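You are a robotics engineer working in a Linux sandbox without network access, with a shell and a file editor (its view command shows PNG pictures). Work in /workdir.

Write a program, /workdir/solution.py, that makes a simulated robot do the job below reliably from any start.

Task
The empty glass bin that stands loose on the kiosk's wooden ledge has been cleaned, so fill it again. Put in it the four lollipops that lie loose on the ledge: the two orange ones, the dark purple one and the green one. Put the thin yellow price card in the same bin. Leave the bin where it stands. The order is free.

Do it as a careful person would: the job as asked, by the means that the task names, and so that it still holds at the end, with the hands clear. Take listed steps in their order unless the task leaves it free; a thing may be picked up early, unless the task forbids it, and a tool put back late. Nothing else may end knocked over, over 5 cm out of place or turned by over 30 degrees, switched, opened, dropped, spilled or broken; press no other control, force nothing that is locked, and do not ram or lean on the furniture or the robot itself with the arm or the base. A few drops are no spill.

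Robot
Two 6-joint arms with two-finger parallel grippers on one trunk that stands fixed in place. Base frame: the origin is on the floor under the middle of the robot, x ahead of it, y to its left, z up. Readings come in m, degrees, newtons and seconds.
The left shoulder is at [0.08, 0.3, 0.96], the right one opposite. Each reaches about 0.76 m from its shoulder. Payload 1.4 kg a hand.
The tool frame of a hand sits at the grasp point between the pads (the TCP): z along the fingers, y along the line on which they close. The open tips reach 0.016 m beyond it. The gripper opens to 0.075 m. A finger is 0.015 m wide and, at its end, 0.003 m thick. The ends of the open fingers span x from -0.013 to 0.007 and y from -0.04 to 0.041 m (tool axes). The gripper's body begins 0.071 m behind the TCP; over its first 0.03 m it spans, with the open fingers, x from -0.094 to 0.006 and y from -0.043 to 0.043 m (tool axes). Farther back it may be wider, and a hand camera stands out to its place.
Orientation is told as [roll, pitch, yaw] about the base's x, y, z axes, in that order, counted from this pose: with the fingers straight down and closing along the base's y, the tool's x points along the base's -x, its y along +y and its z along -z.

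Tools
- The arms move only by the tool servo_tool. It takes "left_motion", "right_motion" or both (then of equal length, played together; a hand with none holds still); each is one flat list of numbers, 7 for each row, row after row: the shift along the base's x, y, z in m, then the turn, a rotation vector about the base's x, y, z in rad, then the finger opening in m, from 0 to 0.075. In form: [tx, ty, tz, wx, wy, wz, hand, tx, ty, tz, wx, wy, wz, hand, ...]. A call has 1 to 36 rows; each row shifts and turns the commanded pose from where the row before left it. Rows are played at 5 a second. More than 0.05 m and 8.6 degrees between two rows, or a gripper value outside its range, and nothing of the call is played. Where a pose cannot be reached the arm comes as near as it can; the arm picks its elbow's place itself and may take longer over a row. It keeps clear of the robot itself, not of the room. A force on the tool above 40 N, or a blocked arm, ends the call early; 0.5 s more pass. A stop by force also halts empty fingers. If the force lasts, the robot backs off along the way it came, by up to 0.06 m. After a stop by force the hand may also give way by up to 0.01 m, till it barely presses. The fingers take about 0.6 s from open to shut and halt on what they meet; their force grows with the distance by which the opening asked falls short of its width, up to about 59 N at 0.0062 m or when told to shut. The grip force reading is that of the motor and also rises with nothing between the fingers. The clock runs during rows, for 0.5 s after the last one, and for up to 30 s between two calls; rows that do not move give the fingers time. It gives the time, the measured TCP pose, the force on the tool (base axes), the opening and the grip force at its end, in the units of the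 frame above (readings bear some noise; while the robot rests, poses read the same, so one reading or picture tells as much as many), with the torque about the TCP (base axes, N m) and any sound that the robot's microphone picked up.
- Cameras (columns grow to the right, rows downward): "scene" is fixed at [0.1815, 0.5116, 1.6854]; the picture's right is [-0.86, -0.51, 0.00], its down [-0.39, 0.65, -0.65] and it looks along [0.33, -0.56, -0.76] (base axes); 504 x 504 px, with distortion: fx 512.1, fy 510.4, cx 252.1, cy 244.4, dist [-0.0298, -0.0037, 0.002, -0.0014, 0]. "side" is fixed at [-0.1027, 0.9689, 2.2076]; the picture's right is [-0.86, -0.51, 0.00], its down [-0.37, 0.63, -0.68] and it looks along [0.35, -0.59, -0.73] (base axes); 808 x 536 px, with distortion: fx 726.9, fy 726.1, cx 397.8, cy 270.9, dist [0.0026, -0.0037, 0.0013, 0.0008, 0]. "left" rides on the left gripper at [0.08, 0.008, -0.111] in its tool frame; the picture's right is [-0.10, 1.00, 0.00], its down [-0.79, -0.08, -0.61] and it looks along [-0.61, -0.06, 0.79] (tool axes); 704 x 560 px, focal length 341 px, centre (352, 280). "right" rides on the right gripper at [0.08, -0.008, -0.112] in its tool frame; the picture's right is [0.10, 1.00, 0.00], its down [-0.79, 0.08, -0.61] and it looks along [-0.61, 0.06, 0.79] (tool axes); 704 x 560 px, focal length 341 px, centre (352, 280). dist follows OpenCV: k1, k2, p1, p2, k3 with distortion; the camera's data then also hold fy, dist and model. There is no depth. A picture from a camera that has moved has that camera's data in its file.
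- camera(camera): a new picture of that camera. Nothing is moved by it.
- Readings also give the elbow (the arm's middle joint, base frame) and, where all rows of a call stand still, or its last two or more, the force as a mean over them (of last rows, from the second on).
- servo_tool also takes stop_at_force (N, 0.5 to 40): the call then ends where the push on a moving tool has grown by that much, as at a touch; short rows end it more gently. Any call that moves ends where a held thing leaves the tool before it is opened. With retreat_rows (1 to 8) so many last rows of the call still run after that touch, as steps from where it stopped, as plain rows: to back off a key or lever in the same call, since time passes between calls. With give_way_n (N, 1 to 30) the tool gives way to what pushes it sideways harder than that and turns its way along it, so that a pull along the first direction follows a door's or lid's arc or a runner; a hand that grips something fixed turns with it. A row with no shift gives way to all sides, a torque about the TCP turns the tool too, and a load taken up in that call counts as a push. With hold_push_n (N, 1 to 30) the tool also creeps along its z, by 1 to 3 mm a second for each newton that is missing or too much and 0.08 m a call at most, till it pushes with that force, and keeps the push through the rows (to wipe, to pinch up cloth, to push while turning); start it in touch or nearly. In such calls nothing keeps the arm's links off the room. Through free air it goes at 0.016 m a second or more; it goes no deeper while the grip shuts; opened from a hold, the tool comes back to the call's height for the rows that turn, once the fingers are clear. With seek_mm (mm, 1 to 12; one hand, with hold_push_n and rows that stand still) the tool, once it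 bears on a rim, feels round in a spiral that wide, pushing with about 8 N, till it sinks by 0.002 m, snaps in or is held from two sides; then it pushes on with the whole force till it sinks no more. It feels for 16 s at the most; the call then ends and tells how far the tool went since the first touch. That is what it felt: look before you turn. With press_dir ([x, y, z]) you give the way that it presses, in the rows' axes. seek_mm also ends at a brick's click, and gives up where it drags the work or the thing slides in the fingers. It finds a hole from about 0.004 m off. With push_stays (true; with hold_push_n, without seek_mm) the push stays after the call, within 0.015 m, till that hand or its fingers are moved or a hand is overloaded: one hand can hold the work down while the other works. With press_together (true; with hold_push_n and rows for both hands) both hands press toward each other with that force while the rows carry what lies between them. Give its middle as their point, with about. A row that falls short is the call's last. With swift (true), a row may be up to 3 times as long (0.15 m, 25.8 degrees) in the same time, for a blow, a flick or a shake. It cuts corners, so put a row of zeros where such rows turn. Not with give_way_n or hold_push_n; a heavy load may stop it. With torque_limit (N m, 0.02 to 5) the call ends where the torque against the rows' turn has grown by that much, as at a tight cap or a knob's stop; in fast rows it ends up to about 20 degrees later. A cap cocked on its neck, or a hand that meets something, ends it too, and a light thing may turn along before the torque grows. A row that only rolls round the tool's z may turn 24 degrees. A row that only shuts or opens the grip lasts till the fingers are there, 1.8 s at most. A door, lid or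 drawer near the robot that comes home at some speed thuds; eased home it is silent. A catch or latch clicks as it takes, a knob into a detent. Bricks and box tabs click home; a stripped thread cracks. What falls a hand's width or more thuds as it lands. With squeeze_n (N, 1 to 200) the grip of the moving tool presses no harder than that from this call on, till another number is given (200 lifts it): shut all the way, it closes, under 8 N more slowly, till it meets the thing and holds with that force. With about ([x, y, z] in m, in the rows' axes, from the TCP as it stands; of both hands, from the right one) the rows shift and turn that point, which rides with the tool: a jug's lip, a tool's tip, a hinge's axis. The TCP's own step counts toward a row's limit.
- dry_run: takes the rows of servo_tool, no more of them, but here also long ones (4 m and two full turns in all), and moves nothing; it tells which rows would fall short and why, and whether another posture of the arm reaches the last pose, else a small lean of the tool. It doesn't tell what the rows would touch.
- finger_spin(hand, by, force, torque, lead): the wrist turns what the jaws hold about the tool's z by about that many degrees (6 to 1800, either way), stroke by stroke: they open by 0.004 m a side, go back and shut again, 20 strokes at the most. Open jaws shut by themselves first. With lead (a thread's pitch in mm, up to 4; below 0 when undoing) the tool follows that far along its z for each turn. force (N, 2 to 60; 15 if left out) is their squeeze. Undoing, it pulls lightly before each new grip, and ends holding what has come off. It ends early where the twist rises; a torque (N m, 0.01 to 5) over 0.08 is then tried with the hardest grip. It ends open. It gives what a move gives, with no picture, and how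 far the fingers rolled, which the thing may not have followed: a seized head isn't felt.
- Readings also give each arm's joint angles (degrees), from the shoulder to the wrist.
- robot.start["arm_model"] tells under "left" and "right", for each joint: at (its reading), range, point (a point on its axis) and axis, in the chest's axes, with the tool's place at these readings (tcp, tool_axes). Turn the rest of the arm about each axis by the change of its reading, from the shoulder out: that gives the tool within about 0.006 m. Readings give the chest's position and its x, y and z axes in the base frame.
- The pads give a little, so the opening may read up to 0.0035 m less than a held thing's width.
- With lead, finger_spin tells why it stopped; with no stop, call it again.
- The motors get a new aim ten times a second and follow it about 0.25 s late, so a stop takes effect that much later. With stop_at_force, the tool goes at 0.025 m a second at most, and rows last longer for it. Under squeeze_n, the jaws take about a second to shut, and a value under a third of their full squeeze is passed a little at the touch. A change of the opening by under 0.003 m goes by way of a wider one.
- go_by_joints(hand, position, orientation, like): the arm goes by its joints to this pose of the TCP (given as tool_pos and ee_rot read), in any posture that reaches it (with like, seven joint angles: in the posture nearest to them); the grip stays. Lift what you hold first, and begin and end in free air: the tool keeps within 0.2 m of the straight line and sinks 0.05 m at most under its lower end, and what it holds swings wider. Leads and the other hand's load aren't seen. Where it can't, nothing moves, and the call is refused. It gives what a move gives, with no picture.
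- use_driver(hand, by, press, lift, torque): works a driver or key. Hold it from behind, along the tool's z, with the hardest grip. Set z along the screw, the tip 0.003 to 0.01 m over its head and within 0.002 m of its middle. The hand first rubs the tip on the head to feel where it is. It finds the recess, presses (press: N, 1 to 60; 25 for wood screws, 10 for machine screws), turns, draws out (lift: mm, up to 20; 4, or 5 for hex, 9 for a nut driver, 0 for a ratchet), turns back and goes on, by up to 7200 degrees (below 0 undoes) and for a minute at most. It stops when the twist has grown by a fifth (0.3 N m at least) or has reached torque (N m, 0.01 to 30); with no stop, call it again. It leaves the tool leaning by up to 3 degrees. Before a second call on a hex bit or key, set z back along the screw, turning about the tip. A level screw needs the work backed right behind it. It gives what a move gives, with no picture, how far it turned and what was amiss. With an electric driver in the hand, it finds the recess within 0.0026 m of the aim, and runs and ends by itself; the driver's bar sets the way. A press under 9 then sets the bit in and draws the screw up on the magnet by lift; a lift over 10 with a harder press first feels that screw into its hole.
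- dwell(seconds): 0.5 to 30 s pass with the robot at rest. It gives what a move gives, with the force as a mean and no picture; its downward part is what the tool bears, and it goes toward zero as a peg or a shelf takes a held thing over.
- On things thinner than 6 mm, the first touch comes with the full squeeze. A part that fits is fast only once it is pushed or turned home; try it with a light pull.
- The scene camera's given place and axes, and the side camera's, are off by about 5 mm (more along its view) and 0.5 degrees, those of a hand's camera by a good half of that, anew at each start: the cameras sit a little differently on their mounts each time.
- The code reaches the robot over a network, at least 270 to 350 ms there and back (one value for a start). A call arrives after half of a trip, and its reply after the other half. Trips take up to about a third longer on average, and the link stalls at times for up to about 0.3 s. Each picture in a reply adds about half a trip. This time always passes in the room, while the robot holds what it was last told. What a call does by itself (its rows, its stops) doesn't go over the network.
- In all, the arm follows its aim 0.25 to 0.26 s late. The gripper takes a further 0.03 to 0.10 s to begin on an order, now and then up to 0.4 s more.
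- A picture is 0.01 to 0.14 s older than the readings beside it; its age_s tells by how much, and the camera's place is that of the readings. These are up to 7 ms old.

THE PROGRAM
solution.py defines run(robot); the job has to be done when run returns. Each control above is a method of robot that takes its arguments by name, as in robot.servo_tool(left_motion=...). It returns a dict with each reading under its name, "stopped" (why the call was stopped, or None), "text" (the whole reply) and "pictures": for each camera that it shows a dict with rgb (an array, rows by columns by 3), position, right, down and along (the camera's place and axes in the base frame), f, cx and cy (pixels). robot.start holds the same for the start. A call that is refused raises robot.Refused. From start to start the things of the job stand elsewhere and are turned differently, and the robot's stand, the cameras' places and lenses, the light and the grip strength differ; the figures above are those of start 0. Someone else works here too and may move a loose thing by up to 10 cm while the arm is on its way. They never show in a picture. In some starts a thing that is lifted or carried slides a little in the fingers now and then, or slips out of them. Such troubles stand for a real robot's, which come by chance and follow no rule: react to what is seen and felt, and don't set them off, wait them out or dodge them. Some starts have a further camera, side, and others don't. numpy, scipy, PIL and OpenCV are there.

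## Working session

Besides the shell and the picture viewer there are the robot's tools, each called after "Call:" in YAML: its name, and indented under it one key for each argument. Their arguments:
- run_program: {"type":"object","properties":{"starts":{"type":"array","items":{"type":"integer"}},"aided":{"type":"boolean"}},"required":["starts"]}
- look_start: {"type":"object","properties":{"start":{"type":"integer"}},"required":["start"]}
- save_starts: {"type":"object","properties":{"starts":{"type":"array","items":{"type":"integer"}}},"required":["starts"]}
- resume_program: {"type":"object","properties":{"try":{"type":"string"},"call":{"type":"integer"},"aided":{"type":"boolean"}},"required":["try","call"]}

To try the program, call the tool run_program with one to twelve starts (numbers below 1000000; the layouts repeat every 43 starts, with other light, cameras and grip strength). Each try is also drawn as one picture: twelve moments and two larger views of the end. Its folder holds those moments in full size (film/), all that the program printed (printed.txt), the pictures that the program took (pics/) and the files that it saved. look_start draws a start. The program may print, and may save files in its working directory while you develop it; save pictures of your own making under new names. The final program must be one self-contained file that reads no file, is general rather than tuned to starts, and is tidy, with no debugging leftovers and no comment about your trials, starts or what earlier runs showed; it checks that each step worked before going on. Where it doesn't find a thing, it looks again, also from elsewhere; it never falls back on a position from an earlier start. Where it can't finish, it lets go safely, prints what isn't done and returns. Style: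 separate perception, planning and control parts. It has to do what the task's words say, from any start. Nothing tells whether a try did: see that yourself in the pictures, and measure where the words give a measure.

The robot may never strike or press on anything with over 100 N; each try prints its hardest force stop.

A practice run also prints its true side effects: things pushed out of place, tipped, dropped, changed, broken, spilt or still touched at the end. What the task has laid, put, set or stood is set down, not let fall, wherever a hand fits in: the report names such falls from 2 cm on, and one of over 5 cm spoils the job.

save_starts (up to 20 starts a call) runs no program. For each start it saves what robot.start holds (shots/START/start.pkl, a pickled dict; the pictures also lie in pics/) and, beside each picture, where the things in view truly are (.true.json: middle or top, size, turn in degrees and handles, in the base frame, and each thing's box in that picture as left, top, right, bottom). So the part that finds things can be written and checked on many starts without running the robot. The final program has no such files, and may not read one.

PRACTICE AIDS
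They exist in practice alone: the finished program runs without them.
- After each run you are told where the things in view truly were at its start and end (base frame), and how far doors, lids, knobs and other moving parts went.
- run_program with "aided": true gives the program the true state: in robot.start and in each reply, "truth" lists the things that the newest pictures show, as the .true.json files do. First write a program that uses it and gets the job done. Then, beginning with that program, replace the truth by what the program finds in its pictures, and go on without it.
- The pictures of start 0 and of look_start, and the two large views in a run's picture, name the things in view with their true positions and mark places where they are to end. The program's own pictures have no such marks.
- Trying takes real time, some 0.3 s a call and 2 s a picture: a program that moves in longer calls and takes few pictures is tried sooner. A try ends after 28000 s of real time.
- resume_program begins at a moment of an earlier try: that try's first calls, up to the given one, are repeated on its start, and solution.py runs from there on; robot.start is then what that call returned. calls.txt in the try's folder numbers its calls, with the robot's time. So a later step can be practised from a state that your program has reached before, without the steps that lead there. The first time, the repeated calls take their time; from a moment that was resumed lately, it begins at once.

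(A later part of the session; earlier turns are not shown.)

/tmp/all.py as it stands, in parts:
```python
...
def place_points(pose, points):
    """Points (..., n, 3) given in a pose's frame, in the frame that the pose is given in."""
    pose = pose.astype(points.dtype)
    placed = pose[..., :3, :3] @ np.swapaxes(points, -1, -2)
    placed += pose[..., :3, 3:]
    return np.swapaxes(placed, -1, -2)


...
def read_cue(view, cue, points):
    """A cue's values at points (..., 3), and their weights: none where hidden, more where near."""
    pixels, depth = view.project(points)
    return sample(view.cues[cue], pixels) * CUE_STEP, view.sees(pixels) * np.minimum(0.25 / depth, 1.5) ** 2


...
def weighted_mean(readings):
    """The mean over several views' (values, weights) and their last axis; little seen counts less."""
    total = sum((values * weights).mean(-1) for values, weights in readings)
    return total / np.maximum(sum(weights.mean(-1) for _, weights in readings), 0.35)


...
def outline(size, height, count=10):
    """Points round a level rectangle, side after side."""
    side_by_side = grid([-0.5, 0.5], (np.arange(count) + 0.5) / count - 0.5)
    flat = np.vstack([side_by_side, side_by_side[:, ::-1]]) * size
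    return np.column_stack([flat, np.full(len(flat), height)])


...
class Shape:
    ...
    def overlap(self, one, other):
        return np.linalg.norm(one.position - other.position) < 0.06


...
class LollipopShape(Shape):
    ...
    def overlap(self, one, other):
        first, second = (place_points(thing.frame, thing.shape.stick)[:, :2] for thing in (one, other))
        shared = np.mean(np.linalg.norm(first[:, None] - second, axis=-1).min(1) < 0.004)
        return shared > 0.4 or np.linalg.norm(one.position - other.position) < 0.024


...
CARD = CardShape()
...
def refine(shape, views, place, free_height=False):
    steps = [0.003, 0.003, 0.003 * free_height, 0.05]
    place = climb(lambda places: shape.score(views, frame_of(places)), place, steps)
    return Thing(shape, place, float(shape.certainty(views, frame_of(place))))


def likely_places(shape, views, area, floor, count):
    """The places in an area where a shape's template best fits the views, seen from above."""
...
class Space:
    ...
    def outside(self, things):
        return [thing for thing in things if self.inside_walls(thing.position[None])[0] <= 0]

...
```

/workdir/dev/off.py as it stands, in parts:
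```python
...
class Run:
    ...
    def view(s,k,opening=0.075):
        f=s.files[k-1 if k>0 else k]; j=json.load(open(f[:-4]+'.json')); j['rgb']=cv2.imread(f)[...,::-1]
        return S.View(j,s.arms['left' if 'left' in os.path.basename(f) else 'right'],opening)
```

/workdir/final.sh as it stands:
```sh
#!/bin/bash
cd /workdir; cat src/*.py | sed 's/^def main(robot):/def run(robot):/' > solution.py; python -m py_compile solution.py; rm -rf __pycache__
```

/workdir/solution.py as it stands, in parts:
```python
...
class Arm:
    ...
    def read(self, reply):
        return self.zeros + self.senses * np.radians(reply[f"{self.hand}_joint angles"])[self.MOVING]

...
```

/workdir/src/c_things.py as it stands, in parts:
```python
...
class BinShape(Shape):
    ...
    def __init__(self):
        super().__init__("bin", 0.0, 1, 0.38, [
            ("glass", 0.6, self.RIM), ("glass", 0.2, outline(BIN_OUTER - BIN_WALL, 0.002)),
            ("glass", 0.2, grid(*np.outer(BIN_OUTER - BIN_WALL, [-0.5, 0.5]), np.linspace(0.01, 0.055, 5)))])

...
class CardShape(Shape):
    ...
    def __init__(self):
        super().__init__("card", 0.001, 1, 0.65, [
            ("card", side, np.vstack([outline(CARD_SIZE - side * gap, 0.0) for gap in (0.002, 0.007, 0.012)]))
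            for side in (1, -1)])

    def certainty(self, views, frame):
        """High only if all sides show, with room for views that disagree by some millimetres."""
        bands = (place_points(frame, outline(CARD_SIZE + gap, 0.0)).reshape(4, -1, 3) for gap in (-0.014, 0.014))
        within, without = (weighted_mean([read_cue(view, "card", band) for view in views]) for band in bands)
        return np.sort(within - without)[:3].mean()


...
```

```bash
cd /workdir/dev && cat > b3.py <<'E'
from off import *
ds=sorted(os.path.basename(os.path.dirname(p)) for p in glob.glob('/workdir/runs/0*/pics') if len(os.listdir(p))>120)
for d in ds[int(sys.argv[1])::2]:
    r=Run(d); s=''
    for ks in (range(17,29),range(-12,0)):
        vs=[r.view(k) for k in ks]
        c=sorted([S.refine(S.CARD,vs,p) for p in S.likely_places(S.CARD,vs,r.ledge.area,S.LEDGE_TOP,6)],key=lambda t:-t.certainty)
        k=[]
        for t in r.space.outside(c):
            if not any(S.CARD.overlap(t,o) for o in k): k.append(t)
        def sides(t):
            bands=(S.place_points(t.frame,S.outline(S.CARD_SIZE+g,0.0)).reshape(4,-1,3) for g in (-0.014,0.014))
            a,b=(S.weighted_mean([S.read_cue(v,'card',x) for v in vs]) for x in bands); return np.sort(a-b)
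        s+=' | '+' '.join('(%d %d) '%(1e3*(t.place[0]-r.ledge.front),1e3*(t.place[1]-r.ledge.right_end))+' '.join('%d'%(100*x) for x in sides(t))+';' for t in k[:2] if t.certainty>0.4)
    print(d[4:],s,flush=True)
E
export OMP_NUM_THREADS=1; (python b3.py 0 > /tmp/b3a & python b3.py 1 > /tmp/b3b; wait); cat /tmp/b3a /tmp/b3b
```

```text
start134  | (45 69) 95 96 97 98; (121 547) 18 52 85 93; | (171 547) 16 50 96 96;
start218  | (83 54) 94 95 99 99; (173 545) 13 54 93 96; | (174 547) 14 52 91 97;
start237  | (74 67) 94 98 98 99; (172 550) 12 63 95 96; | (173 551) 16 58 96 96;
start243  | (37 67) 68 92 98 100; (173 526) 14 56 95 96; | (171 526) 22 63 95 99; (68 528) 16 19 85 99;
start249  | (47 57) 90 93 95 98; (172 535) 11 56 93 97; | (172 535) 18 63 94 97; (37 538) -15 66 83 95;
start301  | (46 63) 86 89 93 94; (171 541) 17 47 85 92; | (171 542) 19 40 94 95;
start303  | (32 66) 59 86 90 97; (170 541) 19 56 96 97; | (171 541) 19 48 92 96;
start305  | (46 57) 92 95 96 97; (171 535) 20 57 81 91; | (170 535) 23 55 92 97;
start307  | (46 63) 98 98 99 99; (172 543) 12 58 90 97; | (172 545) 17 54 92 95;
start309  | (43 86) 91 97 98 99; (176 547) 12 56 91 91; | (175 548) 15 56 93 96;
start311  | (36 130) 80 85 94 98; (172 543) 14 56 93 98; | (170 542) 25 68 91 98; (36 545) -15 72 85 96;
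start313  | (63 64) 96 97 98 99; (174 553) 13 62 94 98; | (174 554) 11 60 96 98;
start315  | (46 58) 94 97 97 98; (171 538) 18 61 96 97; | (172 538) 20 58 96 96;
start318  | (42 92) 87 92 93 98; (173 544) 13 52 94 96; | (173 546) 14 51 95 97;
start320  | (46 68) 98 98 98 99; (171 546) 17 56 96 97; | (170 547) 22 61 93 97;
start322  | (28 119) 61 87 95 99; (172 544) 18 53 92 96; | (171 544) 16 52 85 96;
start324  | (46 73) 91 92 94 96; (172 552) 22 58 60 90; | (171 553) 21 51 92 96;
start328  | (45 60) 93 98 99 99; (170 538) 20 53 93 94; | (171 539) 20 31 89 90;
start331  | (47 57) 95 96 97 99; (169 537) 23 49 95 97; | (170 536) 23 54 94 97;
start335  | (47 60) 92 92 95 99; (174 540) 15 58 92 99; | (174 540) 15 57 93 97;
start215  | (46 61) 97 98 99 99; (171 538) 18 47 84 99; | (172 538) 21 41 91 97;
start223  | (42 85) 86 97 98 99; (174 546) 12 48 87 97; | (174 547) 17 51 96 97;
start240  | (47 65) 94 96 97 99; (172 542) 14 54 93 98; | (171 541) 21 60 96 98;
start246  | (49 73) 72 95 96 98; (174 541) 12 62 95 98; | (174 543) 14 52 96 99;
start65  | (75 70) 96 98 98 99; (172 553) 12 66 92 97; | (173 552) 14 59 96 98;
start302  | (46 63) 91 93 95 97; (120 543) 17 52 87 94; | (170 544) 19 41 89 92;
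start304  | (84 49) 96 97 99 99; (173 542) 17 47 92 93; | (172 542) 17 51 93 94;
start306  | (46 66) 95 97 98 99; (120 545) 17 56 81 86; | (171 544) 16 58 95 98;
start308  | (49 84) 95 96 98 99; (171 547) 17 50 90 93; | (119 548) 15 49 84 94;
start310  | (81 61) 98 99 99 99; (172 544) 17 55 94 98; | (171 546) 21 46 93 95;
start312  | (45 65) 96 98 99 99; (174 544) 12 54 93 98; | (172 546) 20 46 90 96;
start314  | (46 64) 95 96 96 97; (172 541) 18 63 97 99; | (172 541) 15 53 95 99; (37 544) -18 66 73 95;
start316  | (37 108) 76 92 99 99; (171 544) 13 56 94 99; | (172 545) 16 57 96 98;
start319  | (37 87) 70 92 95 100; (172 547) 17 56 92 98; | (172 547) 19 47 87 98;
start321  | (46 58) 97 98 99 99; (170 537) 18 42 96 96; | (171 538) 24 43 92 92;
start323  | (75 71) 95 97 97 99; (173 553) 11 59 91 94; | (174 554) 14 60 94 95;
start325  | (46 57) 96 98 98 99; (121 535) 16 46 69 95; | (170 534) 23 47 95 96;
start329  | (38 72) 59 86 97 98; (172 530) 12 57 95 98; | (171 530) 21 64 95 96; (68 531) 16 17 88 99;
start332  | (51 77) 58 85 89 99; (173 548) 13 60 94 96; | (173 550) 17 55 94 96;
start336  | (46 64) 98 98 98 99; (171 542) 15 58 93 97; | (170 544) 19 54 90 90;
```

```bash
cd /workdir && python - <<'E'
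p='src/c_things.py'; s=open(p).read()
s=s.replace('super().__init__("card", 0.001, 1, 0.65, [','super().__init__("card", 0.001, 1, 0.56, [')
s=s.replace('return np.sort(within - without)[:3].mean()','return np.sort(within - without)[:2].mean()')
open(p,'w').write(s)
E
./final.sh && awk 'length>118' solution.py | wc -l; wc -l solution.py; python -m pyflakes solution.py 2>&1 | head; cp solution.py dev/final_034.py; grep -n "def run" solution.py
python -c "
for n in range(337,400): print(n,n%43,end='; ')"
```

```text
0
1656 solution.py
python3.13: No module named pyflakes
1646:def run(robot):
337 36; 338 37; 339 38; 340 39; 341 40; 342 41; 343 42; 344 0; 345 1; 346 2; 347 3; 348 4; 349 5; 350 6; 351 7; 352 8; 353 9; 354 10; 355 11; 356 12; 357 13; 358 14; 359 15; 360 16; 361 17; 362 18; 363 19; 364 20; 365 21; 366 22; 367 23; 368 24; 369 25; 370 26; 371 27; 372 28; 373 29; 374 30; 375 31; 376 32; 377 33; 378 34; 379 35; 380 36; 381 37; 382 38; 383 39; 384 40; 385 41; 386 42; 387 0; 388 1; 389 2; 390 3; 391 4; 392 5; 393 6; 394 7; 395 8; 396 9; 397 10; 398 11; 399 12; 
```

Call:
run_program:
  starts: [337,338,339,340,341,342,360,378]

```text
start 337: the program ran to its end; ended at 716 s after 308 calls; force stops 0; side effects: none; picture: runs/035_start337/film.png
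truly, at the start (base frame, m): price card middle [0.545, -0.185, 0.931], turned -90.0 degrees; $ 250 glass bin top [0.584, 0.008, 0.934], turned 103.0 degrees; lollipop middle [0.565, 0.148, 0.939], turned -30.0 degrees; lollipop middle [0.584, 0.191, 0.939], turned -15.0 degrees; lollipop middle [0.606, -0.111, 0.939], turned 9.0 degrees; dotted lollipop middle [0.661, 0.2, 0.938], turned 0.0 degrees; taped note middle [0.497, -0.425, 0.878]; key fob middle [0.567, 0.291, 0.936], turned -125.0 degrees; chocolate wafer middle [0.557, -0.287, 0.957], turned -4.0 degrees; delivery note middle [0.602, 0.319, 0.93]; blue wafer carton middle [0.59, -0.289, 0.964], turned -94.0 degrees; brass door key middle [0.608, 0.308, 0.932], turned to -0.0 degrees (shut -35.0, open 100.0); delivery note middle [0.608, 0.326, 0.931]; steel door key middle [0.61, 0.317, 0.934], turned to 0.0 degrees (shut -35.0, open 100.0); sealed wafer carton middle [0.582, -0.399, 0.958], turned -94.0 degrees; mobile phone middle [0.6, 0.378, 0.935], turned -91.0 degrees
truly, at the end (base frame, m): price card middle [0.58, 0.038, 0.958], turned 13.0 degrees; $ 250 glass bin top [0.584, 0.008, 0.934], turned 103.0 degrees; lollipop middle [0.597, 0.007, 0.943], turned 32.0 degrees; lollipop middle [0.628, 0.031, 0.943], turned 72.0 degrees; lollipop middle [0.583, 0.039, 0.943], turned 33.0 degrees; dotted lollipop middle [0.622, 0.012, 0.959], turned -22.0 degrees; wrapped toffee middle [0.556, -0.397, 1.038], turned 75.0 degrees; taped note middle [0.497, -0.425, 0.878]; wrapped toffee middle [0.565, -0.447, 1.038], turned -41.0 degrees; wrapped toffee middle [0.554, -0.484, 1.038], turned 56.0 degrees; wrapped toffee middle [0.558, -0.47, 1.07], turned -59.0 degrees; wrapped toffee middle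 [0.559, -0.473, 1.054], turned -46.0 degrees; wrapped bonbon middle [0.55, -0.426, 1.166], turned 101.0 degrees; chocolate wafer middle [0.557, -0.287, 0.957], turned -4.0 degrees; wrapped bonbon middle [0.546, -0.389, 1.192], turned -95.0 degrees; wrapped bonbon middle [0.561, -0.379, 1.166], turned 179.0 degrees
truly, parts that move: brass door key turns from -35 (shut) to 100 (open) degrees: -0 at the start, -0 to -0 on the way, -0 at the end; steel door key turns from -35 (shut) to 100 (open) degrees: 0 at the start, 0 to 0 on the way, 0 at the end
The lollipops and the card are in the bin.

start 338: the program ran to its end; ended at 732 s after 318 calls; force stops 0; side effects: none; picture: runs/035_start338/film.png
truly, at the start (base frame, m): price card middle [0.495, -0.235, 0.931], turned -90.0 degrees; $ 250 glass bin top [0.524, -0.045, 0.934], turned 175.0 degrees; lollipop middle [0.515, 0.098, 0.939], turned -30.0 degrees; lollipop middle [0.534, 0.141, 0.939], turned -15.0 degrees; lollipop middle [0.562, -0.195, 0.939], turned 74.0 degrees; dotted lollipop middle [0.607, 0.101, 0.938], turned -12.0 degrees; chocolate wafer middle [0.507, -0.337, 0.941], turned -4.0 degrees; chocolate wafer middle [0.507, -0.337, 0.957], turned -4.0 degrees; key fob middle [0.517, 0.241, 0.936], turned -125.0 degrees; taped note middle [0.447, -0.475, 0.878]; mobile phone middle [0.55, 0.328, 0.935], turned -91.0 degrees; delivery note middle [0.552, 0.269, 0.93]; blue wafer carton middle [0.54, -0.339, 0.964], turned -94.0 degrees; delivery note middle [0.558, 0.276, 0.931]; brass door key middle [0.558, 0.258, 0.932], turned to -0.0 degrees (shut -35.0, open 100.0); steel door key middle [0.56, 0.267, 0.934], turned to 0.0 degrees (shut -35.0, open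 100.0)
truly, at the end (base frame, m): price card middle [0.549, -0.056, 0.96], turned -95.0 degrees; $ 250 glass bin top [0.524, -0.045, 0.934], turned 175.0 degrees; lollipop middle [0.522, -0.057, 0.943], turned -133.0 degrees; lollipop middle [0.515, -0.079, 0.943], turned -60.0 degrees; lollipop middle [0.517, -0.043, 0.958], turned 116.0 degrees; dotted lollipop middle [0.524, -0.035, 0.957], turned -101.0 degrees; wrapped toffee middle [0.506, -0.447, 1.038], turned 75.0 degrees; chocolate wafer middle [0.507, -0.337, 0.957], turned -4.0 degrees; wrapped mint middle [0.506, 0.471, 1.021], turned 165.0 degrees; wrapped mint middle [0.496, 0.492, 1.039], turned 93.0 degrees; wrapped mint middle [0.506, 0.482, 1.032], turned -127.0 degrees; chocolate wafer middle [0.507, -0.337, 0.941], turned -4.0 degrees; wrapped toffee middle [0.526, -0.443, 1.055], turned -20.0 degrees; wrapped mint middle [0.496, 0.511, 1.028], turned 89.0 degrees; chew packet middle [0.535, 0.411, 1.02], turned 1.0 degrees; taped note middle [0.447, -0.475, 0.878]
truly, parts that move: brass door key turns from -35 (shut) to 100 (open) degrees: -0 at the start, -0 to -0 on the way, -0 at the end; steel door key turns from -35 (shut) to 100 (open) degrees: 0 at the start, 0 to 0 on the way, 0 at the end
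The lollipops and the card are in the bin.

start 339: the program ran to its end; ended at 762 s after 324 calls; force stops 0; side effects: none; picture: runs/035_start339/film.png
truly, at the start (base frame, m): price card middle [0.535, -0.168, 0.931], turned -108.0 degrees; $ 250 glass bin top [0.565, 0.015, 0.934], turned -90.0 degrees; lollipop middle [0.565, 0.148, 0.939], turned -30.0 degrees; lollipop middle [0.584, 0.191, 0.939], turned -15.0 degrees; lollipop middle [0.631, -0.177, 0.939], turned 120.0 degrees; dotted lollipop middle [0.661, 0.2, 0.938], turned 0.0 degrees; taped note middle [0.497, -0.425, 0.878]; key fob middle [0.567, 0.291, 0.936], turned -125.0 degrees; chocolate wafer middle [0.557, -0.287, 0.957], turned -4.0 degrees; delivery note middle [0.602, 0.319, 0.93]; blue wafer carton middle [0.59, -0.289, 0.964], turned -94.0 degrees; brass door key middle [0.608, 0.308, 0.932], turned to -0.0 degrees (shut -35.0, open 100.0); delivery note middle [0.608, 0.326, 0.931]; steel door key middle [0.61, 0.317, 0.934], turned to 0.0 degrees (shut -35.0, open 100.0); mobile phone middle [0.6, 0.378, 0.935], turned -91.0 degrees; sealed wafer carton middle [0.582, -0.399, 0.958], turned -94.0 degrees
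truly, at the end (base frame, m): price card middle [0.559, 0.042, 0.966], turned 0.0 degrees; $ 250 glass bin top [0.565, 0.015, 0.934], turned -90.0 degrees; lollipop middle [0.577, 0.007, 0.943], turned 38.0 degrees; lollipop middle [0.576, 0.018, 0.946], turned -28.0 degrees; lollipop middle [0.564, 0.018, 0.95], turned -170.0 degrees; dotted lollipop middle [0.618, 0.023, 0.943], turned -64.0 degrees; wrapped toffee middle [0.556, -0.397, 1.038], turned 75.0 degrees; taped note middle [0.497, -0.425, 0.878]; wrapped toffee middle [0.565, -0.447, 1.038], turned -41.0 degrees; wrapped toffee middle [0.554, -0.484, 1.038], turned 56.0 degrees; wrapped toffee middle [0.558, -0.47, 1.07], turned -59.0 degrees; wrapped toffee middle [0.559, -0.473, 1.054], turned -46.0 degrees; wrapped toffee middle [0.58, -0.417, 1.052], turned 170.0 degrees; wrapped toffee middle [0.574, -0.455, 1.054], turned 134.0 degrees; wrapped bonbon middle [0.55, -0.426, 1.166], turned 101.0 degrees; chocolate wafer middle [0.557, -0.287, 0.957], turned -4.0 degrees
truly, parts that move: brass door key turns from -35 (shut) to 100 (open) degrees: -0 at the start, -0 to -0 on the way, -0 at the end; steel door key turns from -35 (shut) to 100 (open) degrees: 0 at the start, 0 to 0 on the way, 0 at the end
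The lollipops and the card are in the bin.

start 340: the program ran to its end; ended at 759 s after 324 calls; force stops 0; side effects: none; picture: runs/035_start340/film.png
truly, at the start (base frame, m): price card middle [0.545, -0.235, 0.931], turned -90.0 degrees; $ 250 glass bin top [0.558, -0.042, 0.934], turned -10.0 degrees; lollipop middle [0.565, 0.098, 0.939], turned -30.0 degrees; lollipop middle [0.584, 0.141, 0.939], turned -15.0 degrees; lollipop middle [0.645, -0.24, 0.939], turned -103.0 degrees; dotted lollipop middle [0.674, 0.122, 0.939], turned -83.0 degrees; chocolate wafer middle [0.557, -0.337, 0.941], turned -4.0 degrees; chocolate wafer middle [0.557, -0.337, 0.957], turned -4.0 degrees; key fob middle [0.567, 0.241, 0.936], turned -125.0 degrees; taped note middle [0.497, -0.475, 0.878]; mobile phone middle [0.6, 0.328, 0.935], turned -91.0 degrees; delivery note middle [0.602, 0.269, 0.93]; blue wafer carton middle [0.59, -0.339, 0.964], turned -94.0 degrees; delivery note middle [0.608, 0.276, 0.931]; brass door key middle [0.608, 0.258, 0.932], turned to -0.0 degrees (shut -35.0, open 100.0); steel door key middle [0.61, 0.267, 0.934], turned to 0.0 degrees (shut -35.0, open 100.0)
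truly, at the end (base frame, m): price card middle [0.534, -0.067, 0.952], turned -100.0 degrees; $ 250 glass bin top [0.558, -0.042, 0.934], turned -10.0 degrees; lollipop middle [0.575, -0.066, 0.943], turned -56.0 degrees; lollipop middle [0.591, -0.06, 0.945], turned -95.0 degrees; lollipop middle [0.571, -0.036, 0.947], turned -73.0 degrees; dotted lollipop middle [0.527, -0.05, 0.943], turned -90.0 degrees; wrapped toffee middle [0.556, -0.447, 1.038], turned 75.0 degrees; wrapped mint middle [0.546, 0.492, 1.039], turned 93.0 degrees; wrapped mint middle [0.556, 0.471, 1.021], turned 165.0 degrees; taped note middle [0.497, -0.475, 0.878]; chocolate wafer middle [0.557, -0.337, 0.957], turned -4.0 degrees; wrapped mint middle [0.556, 0.482, 1.032], turned -127.0 degrees; chocolate wafer middle [0.557, -0.337, 0.941], turned -4.0 degrees; wrapped mint middle [0.546, 0.511, 1.028], turned 89.0 degrees; wrapped mint middle [0.546, 0.492, 0.961], turned 93.0 degrees; wrapped toffee middle [0.576, -0.443, 1.055], turned -20.0 degrees
truly, parts that move: brass door key turns from -35 (shut) to 100 (open) degrees: -0 at the start, -0 to -0 on the way, -0 at the end; steel door key turns from -35 (shut) to 100 (open) degrees: 0 at the start, 0 to 0 on the way, 0 at the end
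The lollipops and the card are in the bin.

start 341: the program ran to its end; ended at 885 s after 376 calls; force stops 0; side effects: none; picture: runs/035_start341/film.png
truly, at the start (base frame, m): price card middle [0.495, -0.185, 0.931], turned -90.0 degrees; $ 250 glass bin top [0.527, 0.011, 0.934], turned 82.0 degrees; lollipop middle [0.515, 0.148, 0.939], turned -30.0 degrees; lollipop middle [0.534, 0.191, 0.939], turned -15.0 degrees; lollipop middle [0.6, -0.18, 0.939], turned 108.0 degrees; dotted lollipop middle [0.624, 0.151, 0.939], turned -76.0 degrees; taped note middle [0.447, -0.425, 0.878]; chocolate wafer middle [0.507, -0.287, 0.941], turned -4.0 degrees; key fob middle [0.517, 0.291, 0.936], turned -125.0 degrees; chocolate wafer middle [0.507, -0.287, 0.957], turned -4.0 degrees; delivery note middle [0.552, 0.319, 0.93]; blue wafer carton middle [0.54, -0.289, 0.964], turned -94.0 degrees; brass door key middle [0.558, 0.308, 0.932], turned to -0.0 degrees (shut -35.0, open 100.0); delivery note middle [0.558, 0.326, 0.931]; steel door key middle [0.56, 0.317, 0.934], turned to 0.0 degrees (shut -35.0, open 100.0); sealed wafer carton middle [0.532, -0.399, 0.958], turned -94.0 degrees
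truly, at the end (base frame, m): price card middle [0.558, 0.023, 0.962], turned -10.0 degrees; $ 250 glass bin top [0.527, 0.011, 0.934], turned 82.0 degrees; lollipop middle [0.533, 0.009, 0.943], turned 24.0 degrees; lollipop middle [0.531, 0.03, 0.946], turned -30.0 degrees; lollipop middle [0.541, 0.011, 0.949], turned -116.0 degrees; dotted lollipop middle [0.546, -0.003, 0.953], turned -41.0 degrees; wrapped toffee middle [0.506, -0.397, 1.038], turned 75.0 degrees; taped note middle [0.447, -0.425, 0.878]; wrapped toffee middle [0.515, -0.447, 1.038], turned -41.0 degrees; wrapped toffee middle [0.526, -0.393, 1.055], turned -20.0 degrees; wrapped toffee middle [0.508, -0.47, 1.07], turned -59.0 degrees; wrapped toffee middle [0.504, -0.484, 1.038], turned 56.0 degrees; wrapped toffee middle [0.509, -0.473, 1.054], turned -46.0 degrees; wrapped toffee middle [0.53, -0.417, 1.052], turned 170.0 degrees; wrapped toffee middle [0.524, -0.455, 1.054], turned 134.0 degrees; wrapped toffee middle [0.537, -0.392, 1.038], turned -108.0 degrees
truly, parts that move: brass door key turns from -35 (shut) to 100 (open) degrees: -0 at the start, -0 to -0 on the way, -0 at the end; steel door key turns from -35 (shut) to 100 (open) degrees: 0 at the start, 0 to 0 on the way, 0 at the end
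Setback: the card isn't under the fingertips.
The lollipops and the card are in the bin.

start 342: the program ran to its end; ended at 711 s after 312 calls; force stops 0; side effects: none; picture: runs/035_start342/film.png
truly, at the start (base frame, m): price card middle [0.495, -0.235, 0.931], turned -90.0 degrees; $ 250 glass bin top [0.516, -0.04, 0.934], turned -100.0 degrees; lollipop middle [0.515, 0.098, 0.939], turned -30.0 degrees; lollipop middle [0.534, 0.141, 0.939], turned -15.0 degrees; lollipop middle [0.618, -0.215, 0.939], turned 85.0 degrees; dotted lollipop middle [0.611, 0.15, 0.938], turned 0.0 degrees; chocolate wafer middle [0.507, -0.337, 0.957], turned -4.0 degrees; key fob middle [0.517, 0.241, 0.936], turned -125.0 degrees; taped note middle [0.447, -0.475, 0.878]; mobile phone middle [0.55, 0.328, 0.935], turned -91.0 degrees; delivery note middle [0.552, 0.269, 0.93]; blue wafer carton middle [0.54, -0.339, 0.964], turned -94.0 degrees; delivery note middle [0.558, 0.276, 0.931]; brass door key middle [0.558, 0.258, 0.932], turned to -0.0 degrees (shut -35.0, open 100.0); steel door key middle [0.56, 0.267, 0.934], turned to 0.0 degrees (shut -35.0, open 100.0); wrapped mint middle [0.506, 0.471, 0.943], turned 165.0 degrees
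truly, at the end (base frame, m): price card middle [0.498, -0.044, 0.959], turned -33.0 degrees; $ 250 glass bin top [0.516, -0.04, 0.934], turned -100.0 degrees; lollipop middle [0.529, -0.042, 0.943], turned 23.0 degrees; lollipop middle [0.54, 0.001, 0.943], turned 2.0 degrees; lollipop middle [0.573, -0.051, 0.945], turned 70.0 degrees; dotted lollipop middle [0.555, -0.044, 0.943], turned -52.0 degrees; wrapped toffee middle [0.506, -0.447, 1.038], turned 75.0 degrees; wrapped mint middle [0.506, 0.471, 1.021], turned 165.0 degrees; wrapped mint middle [0.496, 0.492, 1.039], turned 93.0 degrees; chocolate wafer middle [0.507, -0.337, 0.957], turned -4.0 degrees; wrapped mint middle [0.506, 0.482, 1.032], turned -127.0 degrees; chocolate wafer middle [0.507, -0.337, 0.941], turned -4.0 degrees; taped note middle [0.447, -0.475, 0.878]; wrapped mint middle [0.496, 0.511, 1.028], turned 89.0 degrees; chew packet middle [0.535, 0.411, 1.02], turned 1.0 degrees; wrapped mint middle [0.496, 0.492, 0.961], turned 93.0 degrees
truly, parts that move: brass door key turns from -35 (shut) to 100 (open) degrees: -0 at the start, -0 to -0 on the way, -0 at the end; steel door key turns from -35 (shut) to 100 (open) degrees: 0 at the start, 0 to 0 on the way, 0 at the end
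The lollipops and the card are in the bin.

start 360: the program ran to its end; ended at 941 s after 396 calls; force stops 0; side effects: none; picture: runs/035_start360/film.png
truly, at the start (base frame, m): price card middle [0.545, -0.185, 0.931], turned -90.0 degrees; $ 250 glass bin top [0.61, 0.022, 0.934], turned 87.0 degrees; lollipop middle [0.565, 0.148, 0.939], turned -30.0 degrees; lollipop middle [0.584, 0.191, 0.939], turned -15.0 degrees; lollipop middle [0.611, -0.181, 0.939], turned -82.0 degrees; dotted lollipop middle [0.656, 0.251, 0.939], turned 8.0 degrees; taped note middle [0.497, -0.425, 0.878]; key fob middle [0.567, 0.291, 0.936], turned -125.0 degrees; chocolate wafer middle [0.557, -0.287, 0.957], turned -4.0 degrees; blue wafer carton middle [0.59, -0.289, 0.964], turned -94.0 degrees; delivery note middle [0.602, 0.319, 0.93]; brass door key middle [0.608, 0.308, 0.932], turned to -0.0 degrees (shut -35.0, open 100.0); delivery note middle [0.608, 0.326, 0.931]; steel door key middle [0.61, 0.317, 0.934], turned to 0.0 degrees (shut -35.0, open 100.0); sealed wafer carton middle [0.582, -0.399, 0.958], turned -94.0 degrees; mobile phone middle [0.6, 0.378, 0.935], turned -91.0 degrees
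truly, at the end (base frame, m): price card middle [0.628, 0.014, 0.957], turned -21.0 degrees; $ 250 glass bin top [0.61, 0.022, 0.934], turned 87.0 degrees; lollipop middle [0.628, 0.019, 0.943], turned 29.0 degrees; lollipop middle [0.611, 0.035, 0.943], turned 6.0 degrees; lollipop middle [0.657, 0.032, 0.943], turned -58.0 degrees; dotted lollipop middle [0.637, 0.03, 0.945], turned -39.0 degrees; wrapped toffee middle [0.556, -0.397, 1.038], turned 75.0 degrees; taped note middle [0.497, -0.425, 0.878]; wrapped toffee middle [0.565, -0.447, 1.038], turned -41.0 degrees; wrapped toffee middle [0.554, -0.484, 1.038], turned 56.0 degrees; wrapped toffee middle [0.558, -0.47, 1.07], turned -59.0 degrees; wrapped toffee middle [0.559, -0.473, 1.054], turned -46.0 degrees; wrapped toffee middle [0.58, -0.417, 1.052], turned 170.0 degrees; wrapped bonbon middle [0.55, -0.426, 1.166], turned 101.0 degrees; wrapped toffee middle [0.574, -0.455, 1.054], turned 134.0 degrees; chocolate wafer middle [0.557, -0.287, 0.957], turned -4.0 degrees
truly, parts that move: brass door key turns from -35 (shut) to 100 (open) degrees: -0 at the start, -0 to -0 on the way, -0 at the end; steel door key turns from -35 (shut) to 100 (open) degrees: 0 at the start, 0 to 0 on the way, 0 at the end
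Setback: the card isn't under the fingertips.
The lollipops and the card are in the bin.

start 378: the program ran to its end; ended at 741 s after 319 calls; force stops 0; side effects: none; picture: runs/035_start378/film.png
truly, at the start (base frame, m): price card middle [0.595, -0.235, 0.931], turned -90.0 degrees; $ 250 glass bin top [0.642, -0.067, 0.934], turned -97.0 degrees; lollipop middle [0.615, 0.098, 0.939], turned -30.0 degrees; lollipop middle [0.634, 0.141, 0.939], turned -15.0 degrees; lollipop middle [0.66, -0.202, 0.939], turned -90.0 degrees; dotted lollipop middle [0.711, 0.15, 0.938], turned 0.0 degrees; chocolate wafer middle [0.607, -0.337, 0.941], turned -4.0 degrees; chocolate wafer middle [0.607, -0.337, 0.957], turned -4.0 degrees; taped note middle [0.547, -0.475, 0.878]; key fob middle [0.617, 0.241, 0.936], turned -125.0 degrees; blue wafer carton middle [0.64, -0.339, 0.964], turned -94.0 degrees; mobile phone middle [0.65, 0.328, 0.935], turned -91.0 degrees; delivery note middle [0.652, 0.269, 0.93]; delivery note middle [0.658, 0.276, 0.931]; brass door key middle [0.658, 0.258, 0.932], turned to -0.0 degrees (shut -35.0, open 100.0); steel door key middle [0.66, 0.267, 0.934], turned to 0.0 degrees (shut -35.0, open 100.0)
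truly, at the end (base frame, m): price card middle [0.662, -0.07, 0.956], turned -24.0 degrees; $ 250 glass bin top [0.642, -0.067, 0.934], turned -97.0 degrees; lollipop middle [0.673, -0.074, 0.943], turned -37.0 degrees; lollipop middle [0.633, -0.08, 0.943], turned -21.0 degrees; lollipop middle [0.672, -0.027, 0.943], turned -1.0 degrees; dotted lollipop middle [0.661, -0.101, 0.943], turned -8.0 degrees; taped note middle [0.547, -0.475, 0.878]; wrapped toffee middle [0.606, -0.447, 1.038], turned 75.0 degrees; wrapped mint middle [0.596, 0.492, 1.039], turned 93.0 degrees; chocolate wafer middle [0.607, -0.337, 0.957], turned -4.0 degrees; wrapped mint middle [0.606, 0.471, 1.021], turned 165.0 degrees; wrapped mint middle [0.606, 0.482, 1.032], turned -127.0 degrees; chocolate wafer middle [0.607, -0.337, 0.941], turned -4.0 degrees; wrapped mint middle [0.596, 0.511, 1.028], turned 89.0 degrees; wrapped mint middle [0.596, 0.492, 0.961], turned 93.0 degrees; lollipop middle [0.628, 0.501, 1.114], turned 48.0 degrees
truly, parts that move: brass door key turns from -35 (shut) to 100 (open) degrees: -0 at the start, -0 to -0 on the way, -0 at the end; steel door key turns from -35 (shut) to 100 (open) degrees: 0 at the start, 0 to 0 on the way, 0 at the end
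The lollipops and the card are in the bin.
```

View /workdir/runs/035_start342/film.png

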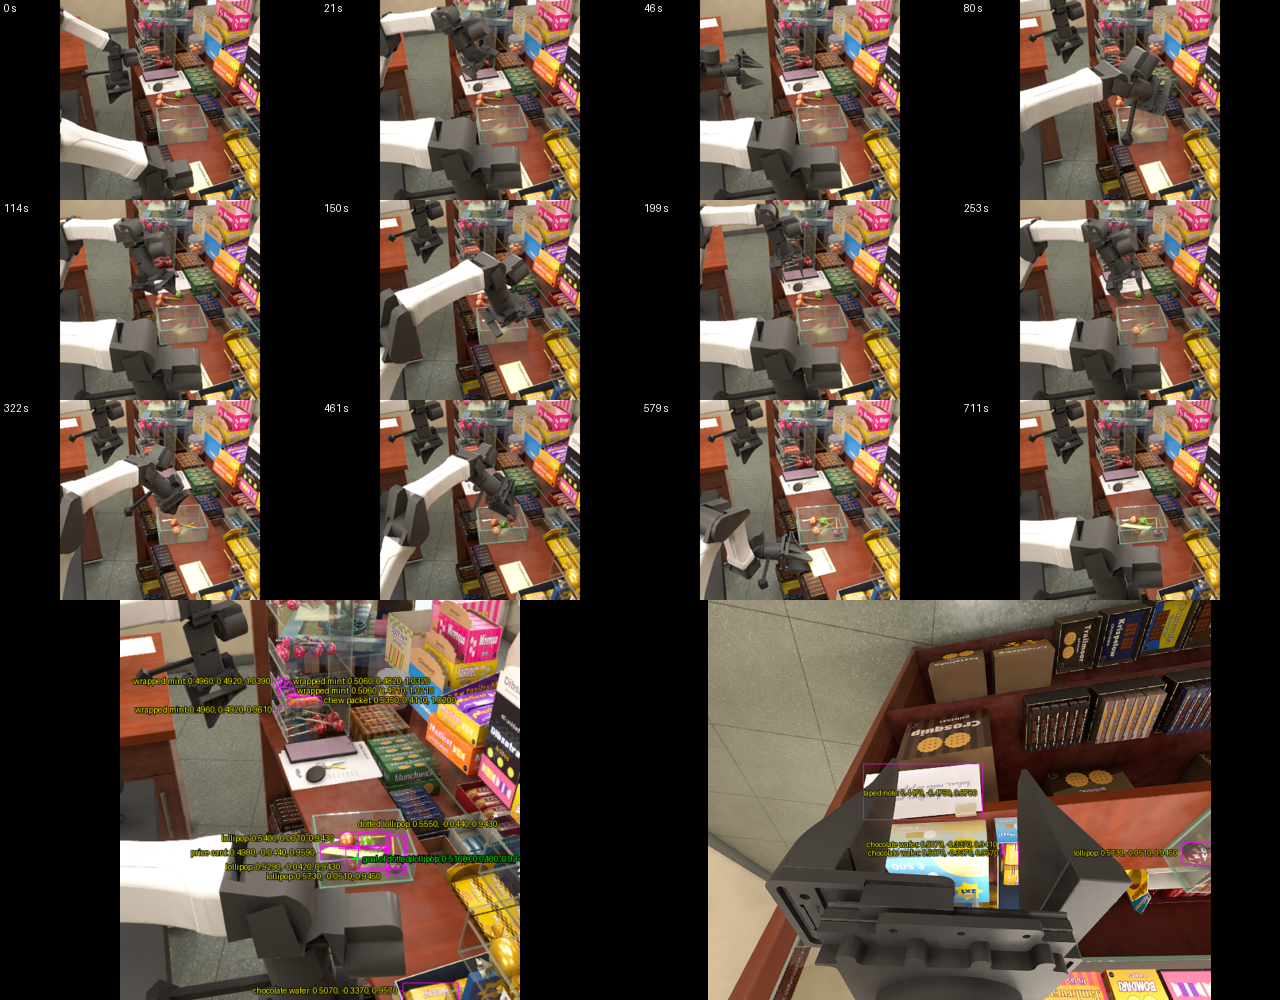

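```bash
cd /workdir/dev && cat m2.py && cat m.py && python - <<'E'
from off import *
for n in (337,338,339,340,341,342,360,378):
    r=Run(f'035_start{n}'); print(n, r.bin.place[:2], np.degrees(r.bin.place[3]).round(), len(r.files))
E
```

```text
"""python m2.py cols scale RUN:k,k,... : crops round the picture's middle; negative k counts from the end"""
from u import *
cols=int(sys.argv[1]); sc=float(sys.argv[2]); ims=[]
for a in sys.argv[3:]:
    d,ks=a.split(':')
    files=sorted([f for f in glob.glob(f'/workdir/runs/{d}/pics/*.png') if not os.path.basename(f).startswith('000')],key=lambda f:int(os.path.basename(f).split('_')[0]))
    for k in map(int,ks.split(',')):
        im=cv2.imread(files[k-1 if k>0 else k])[...,::-1][30:330,192:512].copy()
        cv2.putText(im,d[9:]+':'+str(k),(5,20),0,0.6,(255,255,0),2); ims.append(im)
save('m.png',montage(ims,cols,sc))
from u import *
d=sys.argv[1]; cols=int(sys.argv[2]); sc=float(sys.argv[3])
files=sorted([f for f in glob.glob(f'/workdir/runs/{d}/pics/*.png') if not os.path.basename(f).startswith('000')],key=lambda f:int(os.path.basename(f).split('_')[0]))
ims=[]
for a in sys.argv[4:]:
    r=a.split('-')
    for k in range(int(r[0]),int(r[-1])+1):
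        im=cv2.imread(files[k-1])[...,::-1].copy()
        if im.shape[0]==560: im=im[:400,82:622].copy()
        cv2.putText(im,str(k),(5,25),0,0.9,(255,255,0),2); ims.append(im)
save('m.png',montage(ims,cols,sc))
337 [0.587 0.011] 14.0 73
338 [ 0.519 -0.044] 85.0 73
339 [0.558 0.017] 0.0 75
340 [ 0.554 -0.041] 80.0 77
341 [0.531 0.01 ] 172.0 90
342 [ 0.516 -0.035] 170.0 73
360 [0.6   0.022] 177.0 91
378 [ 0.644 -0.068] 173.0 75
```

```bash
cd /workdir/dev && python m2.py 4 1.0 035_start337:-13 035_start338:-13 035_start339:-13 035_start340:-13 035_start341:-13 035_start342:-13 035_start360:-13 035_start378:-13; ls v/m.png ../v/m.png 2>/dev/null
```

```text
../v/m.png
```

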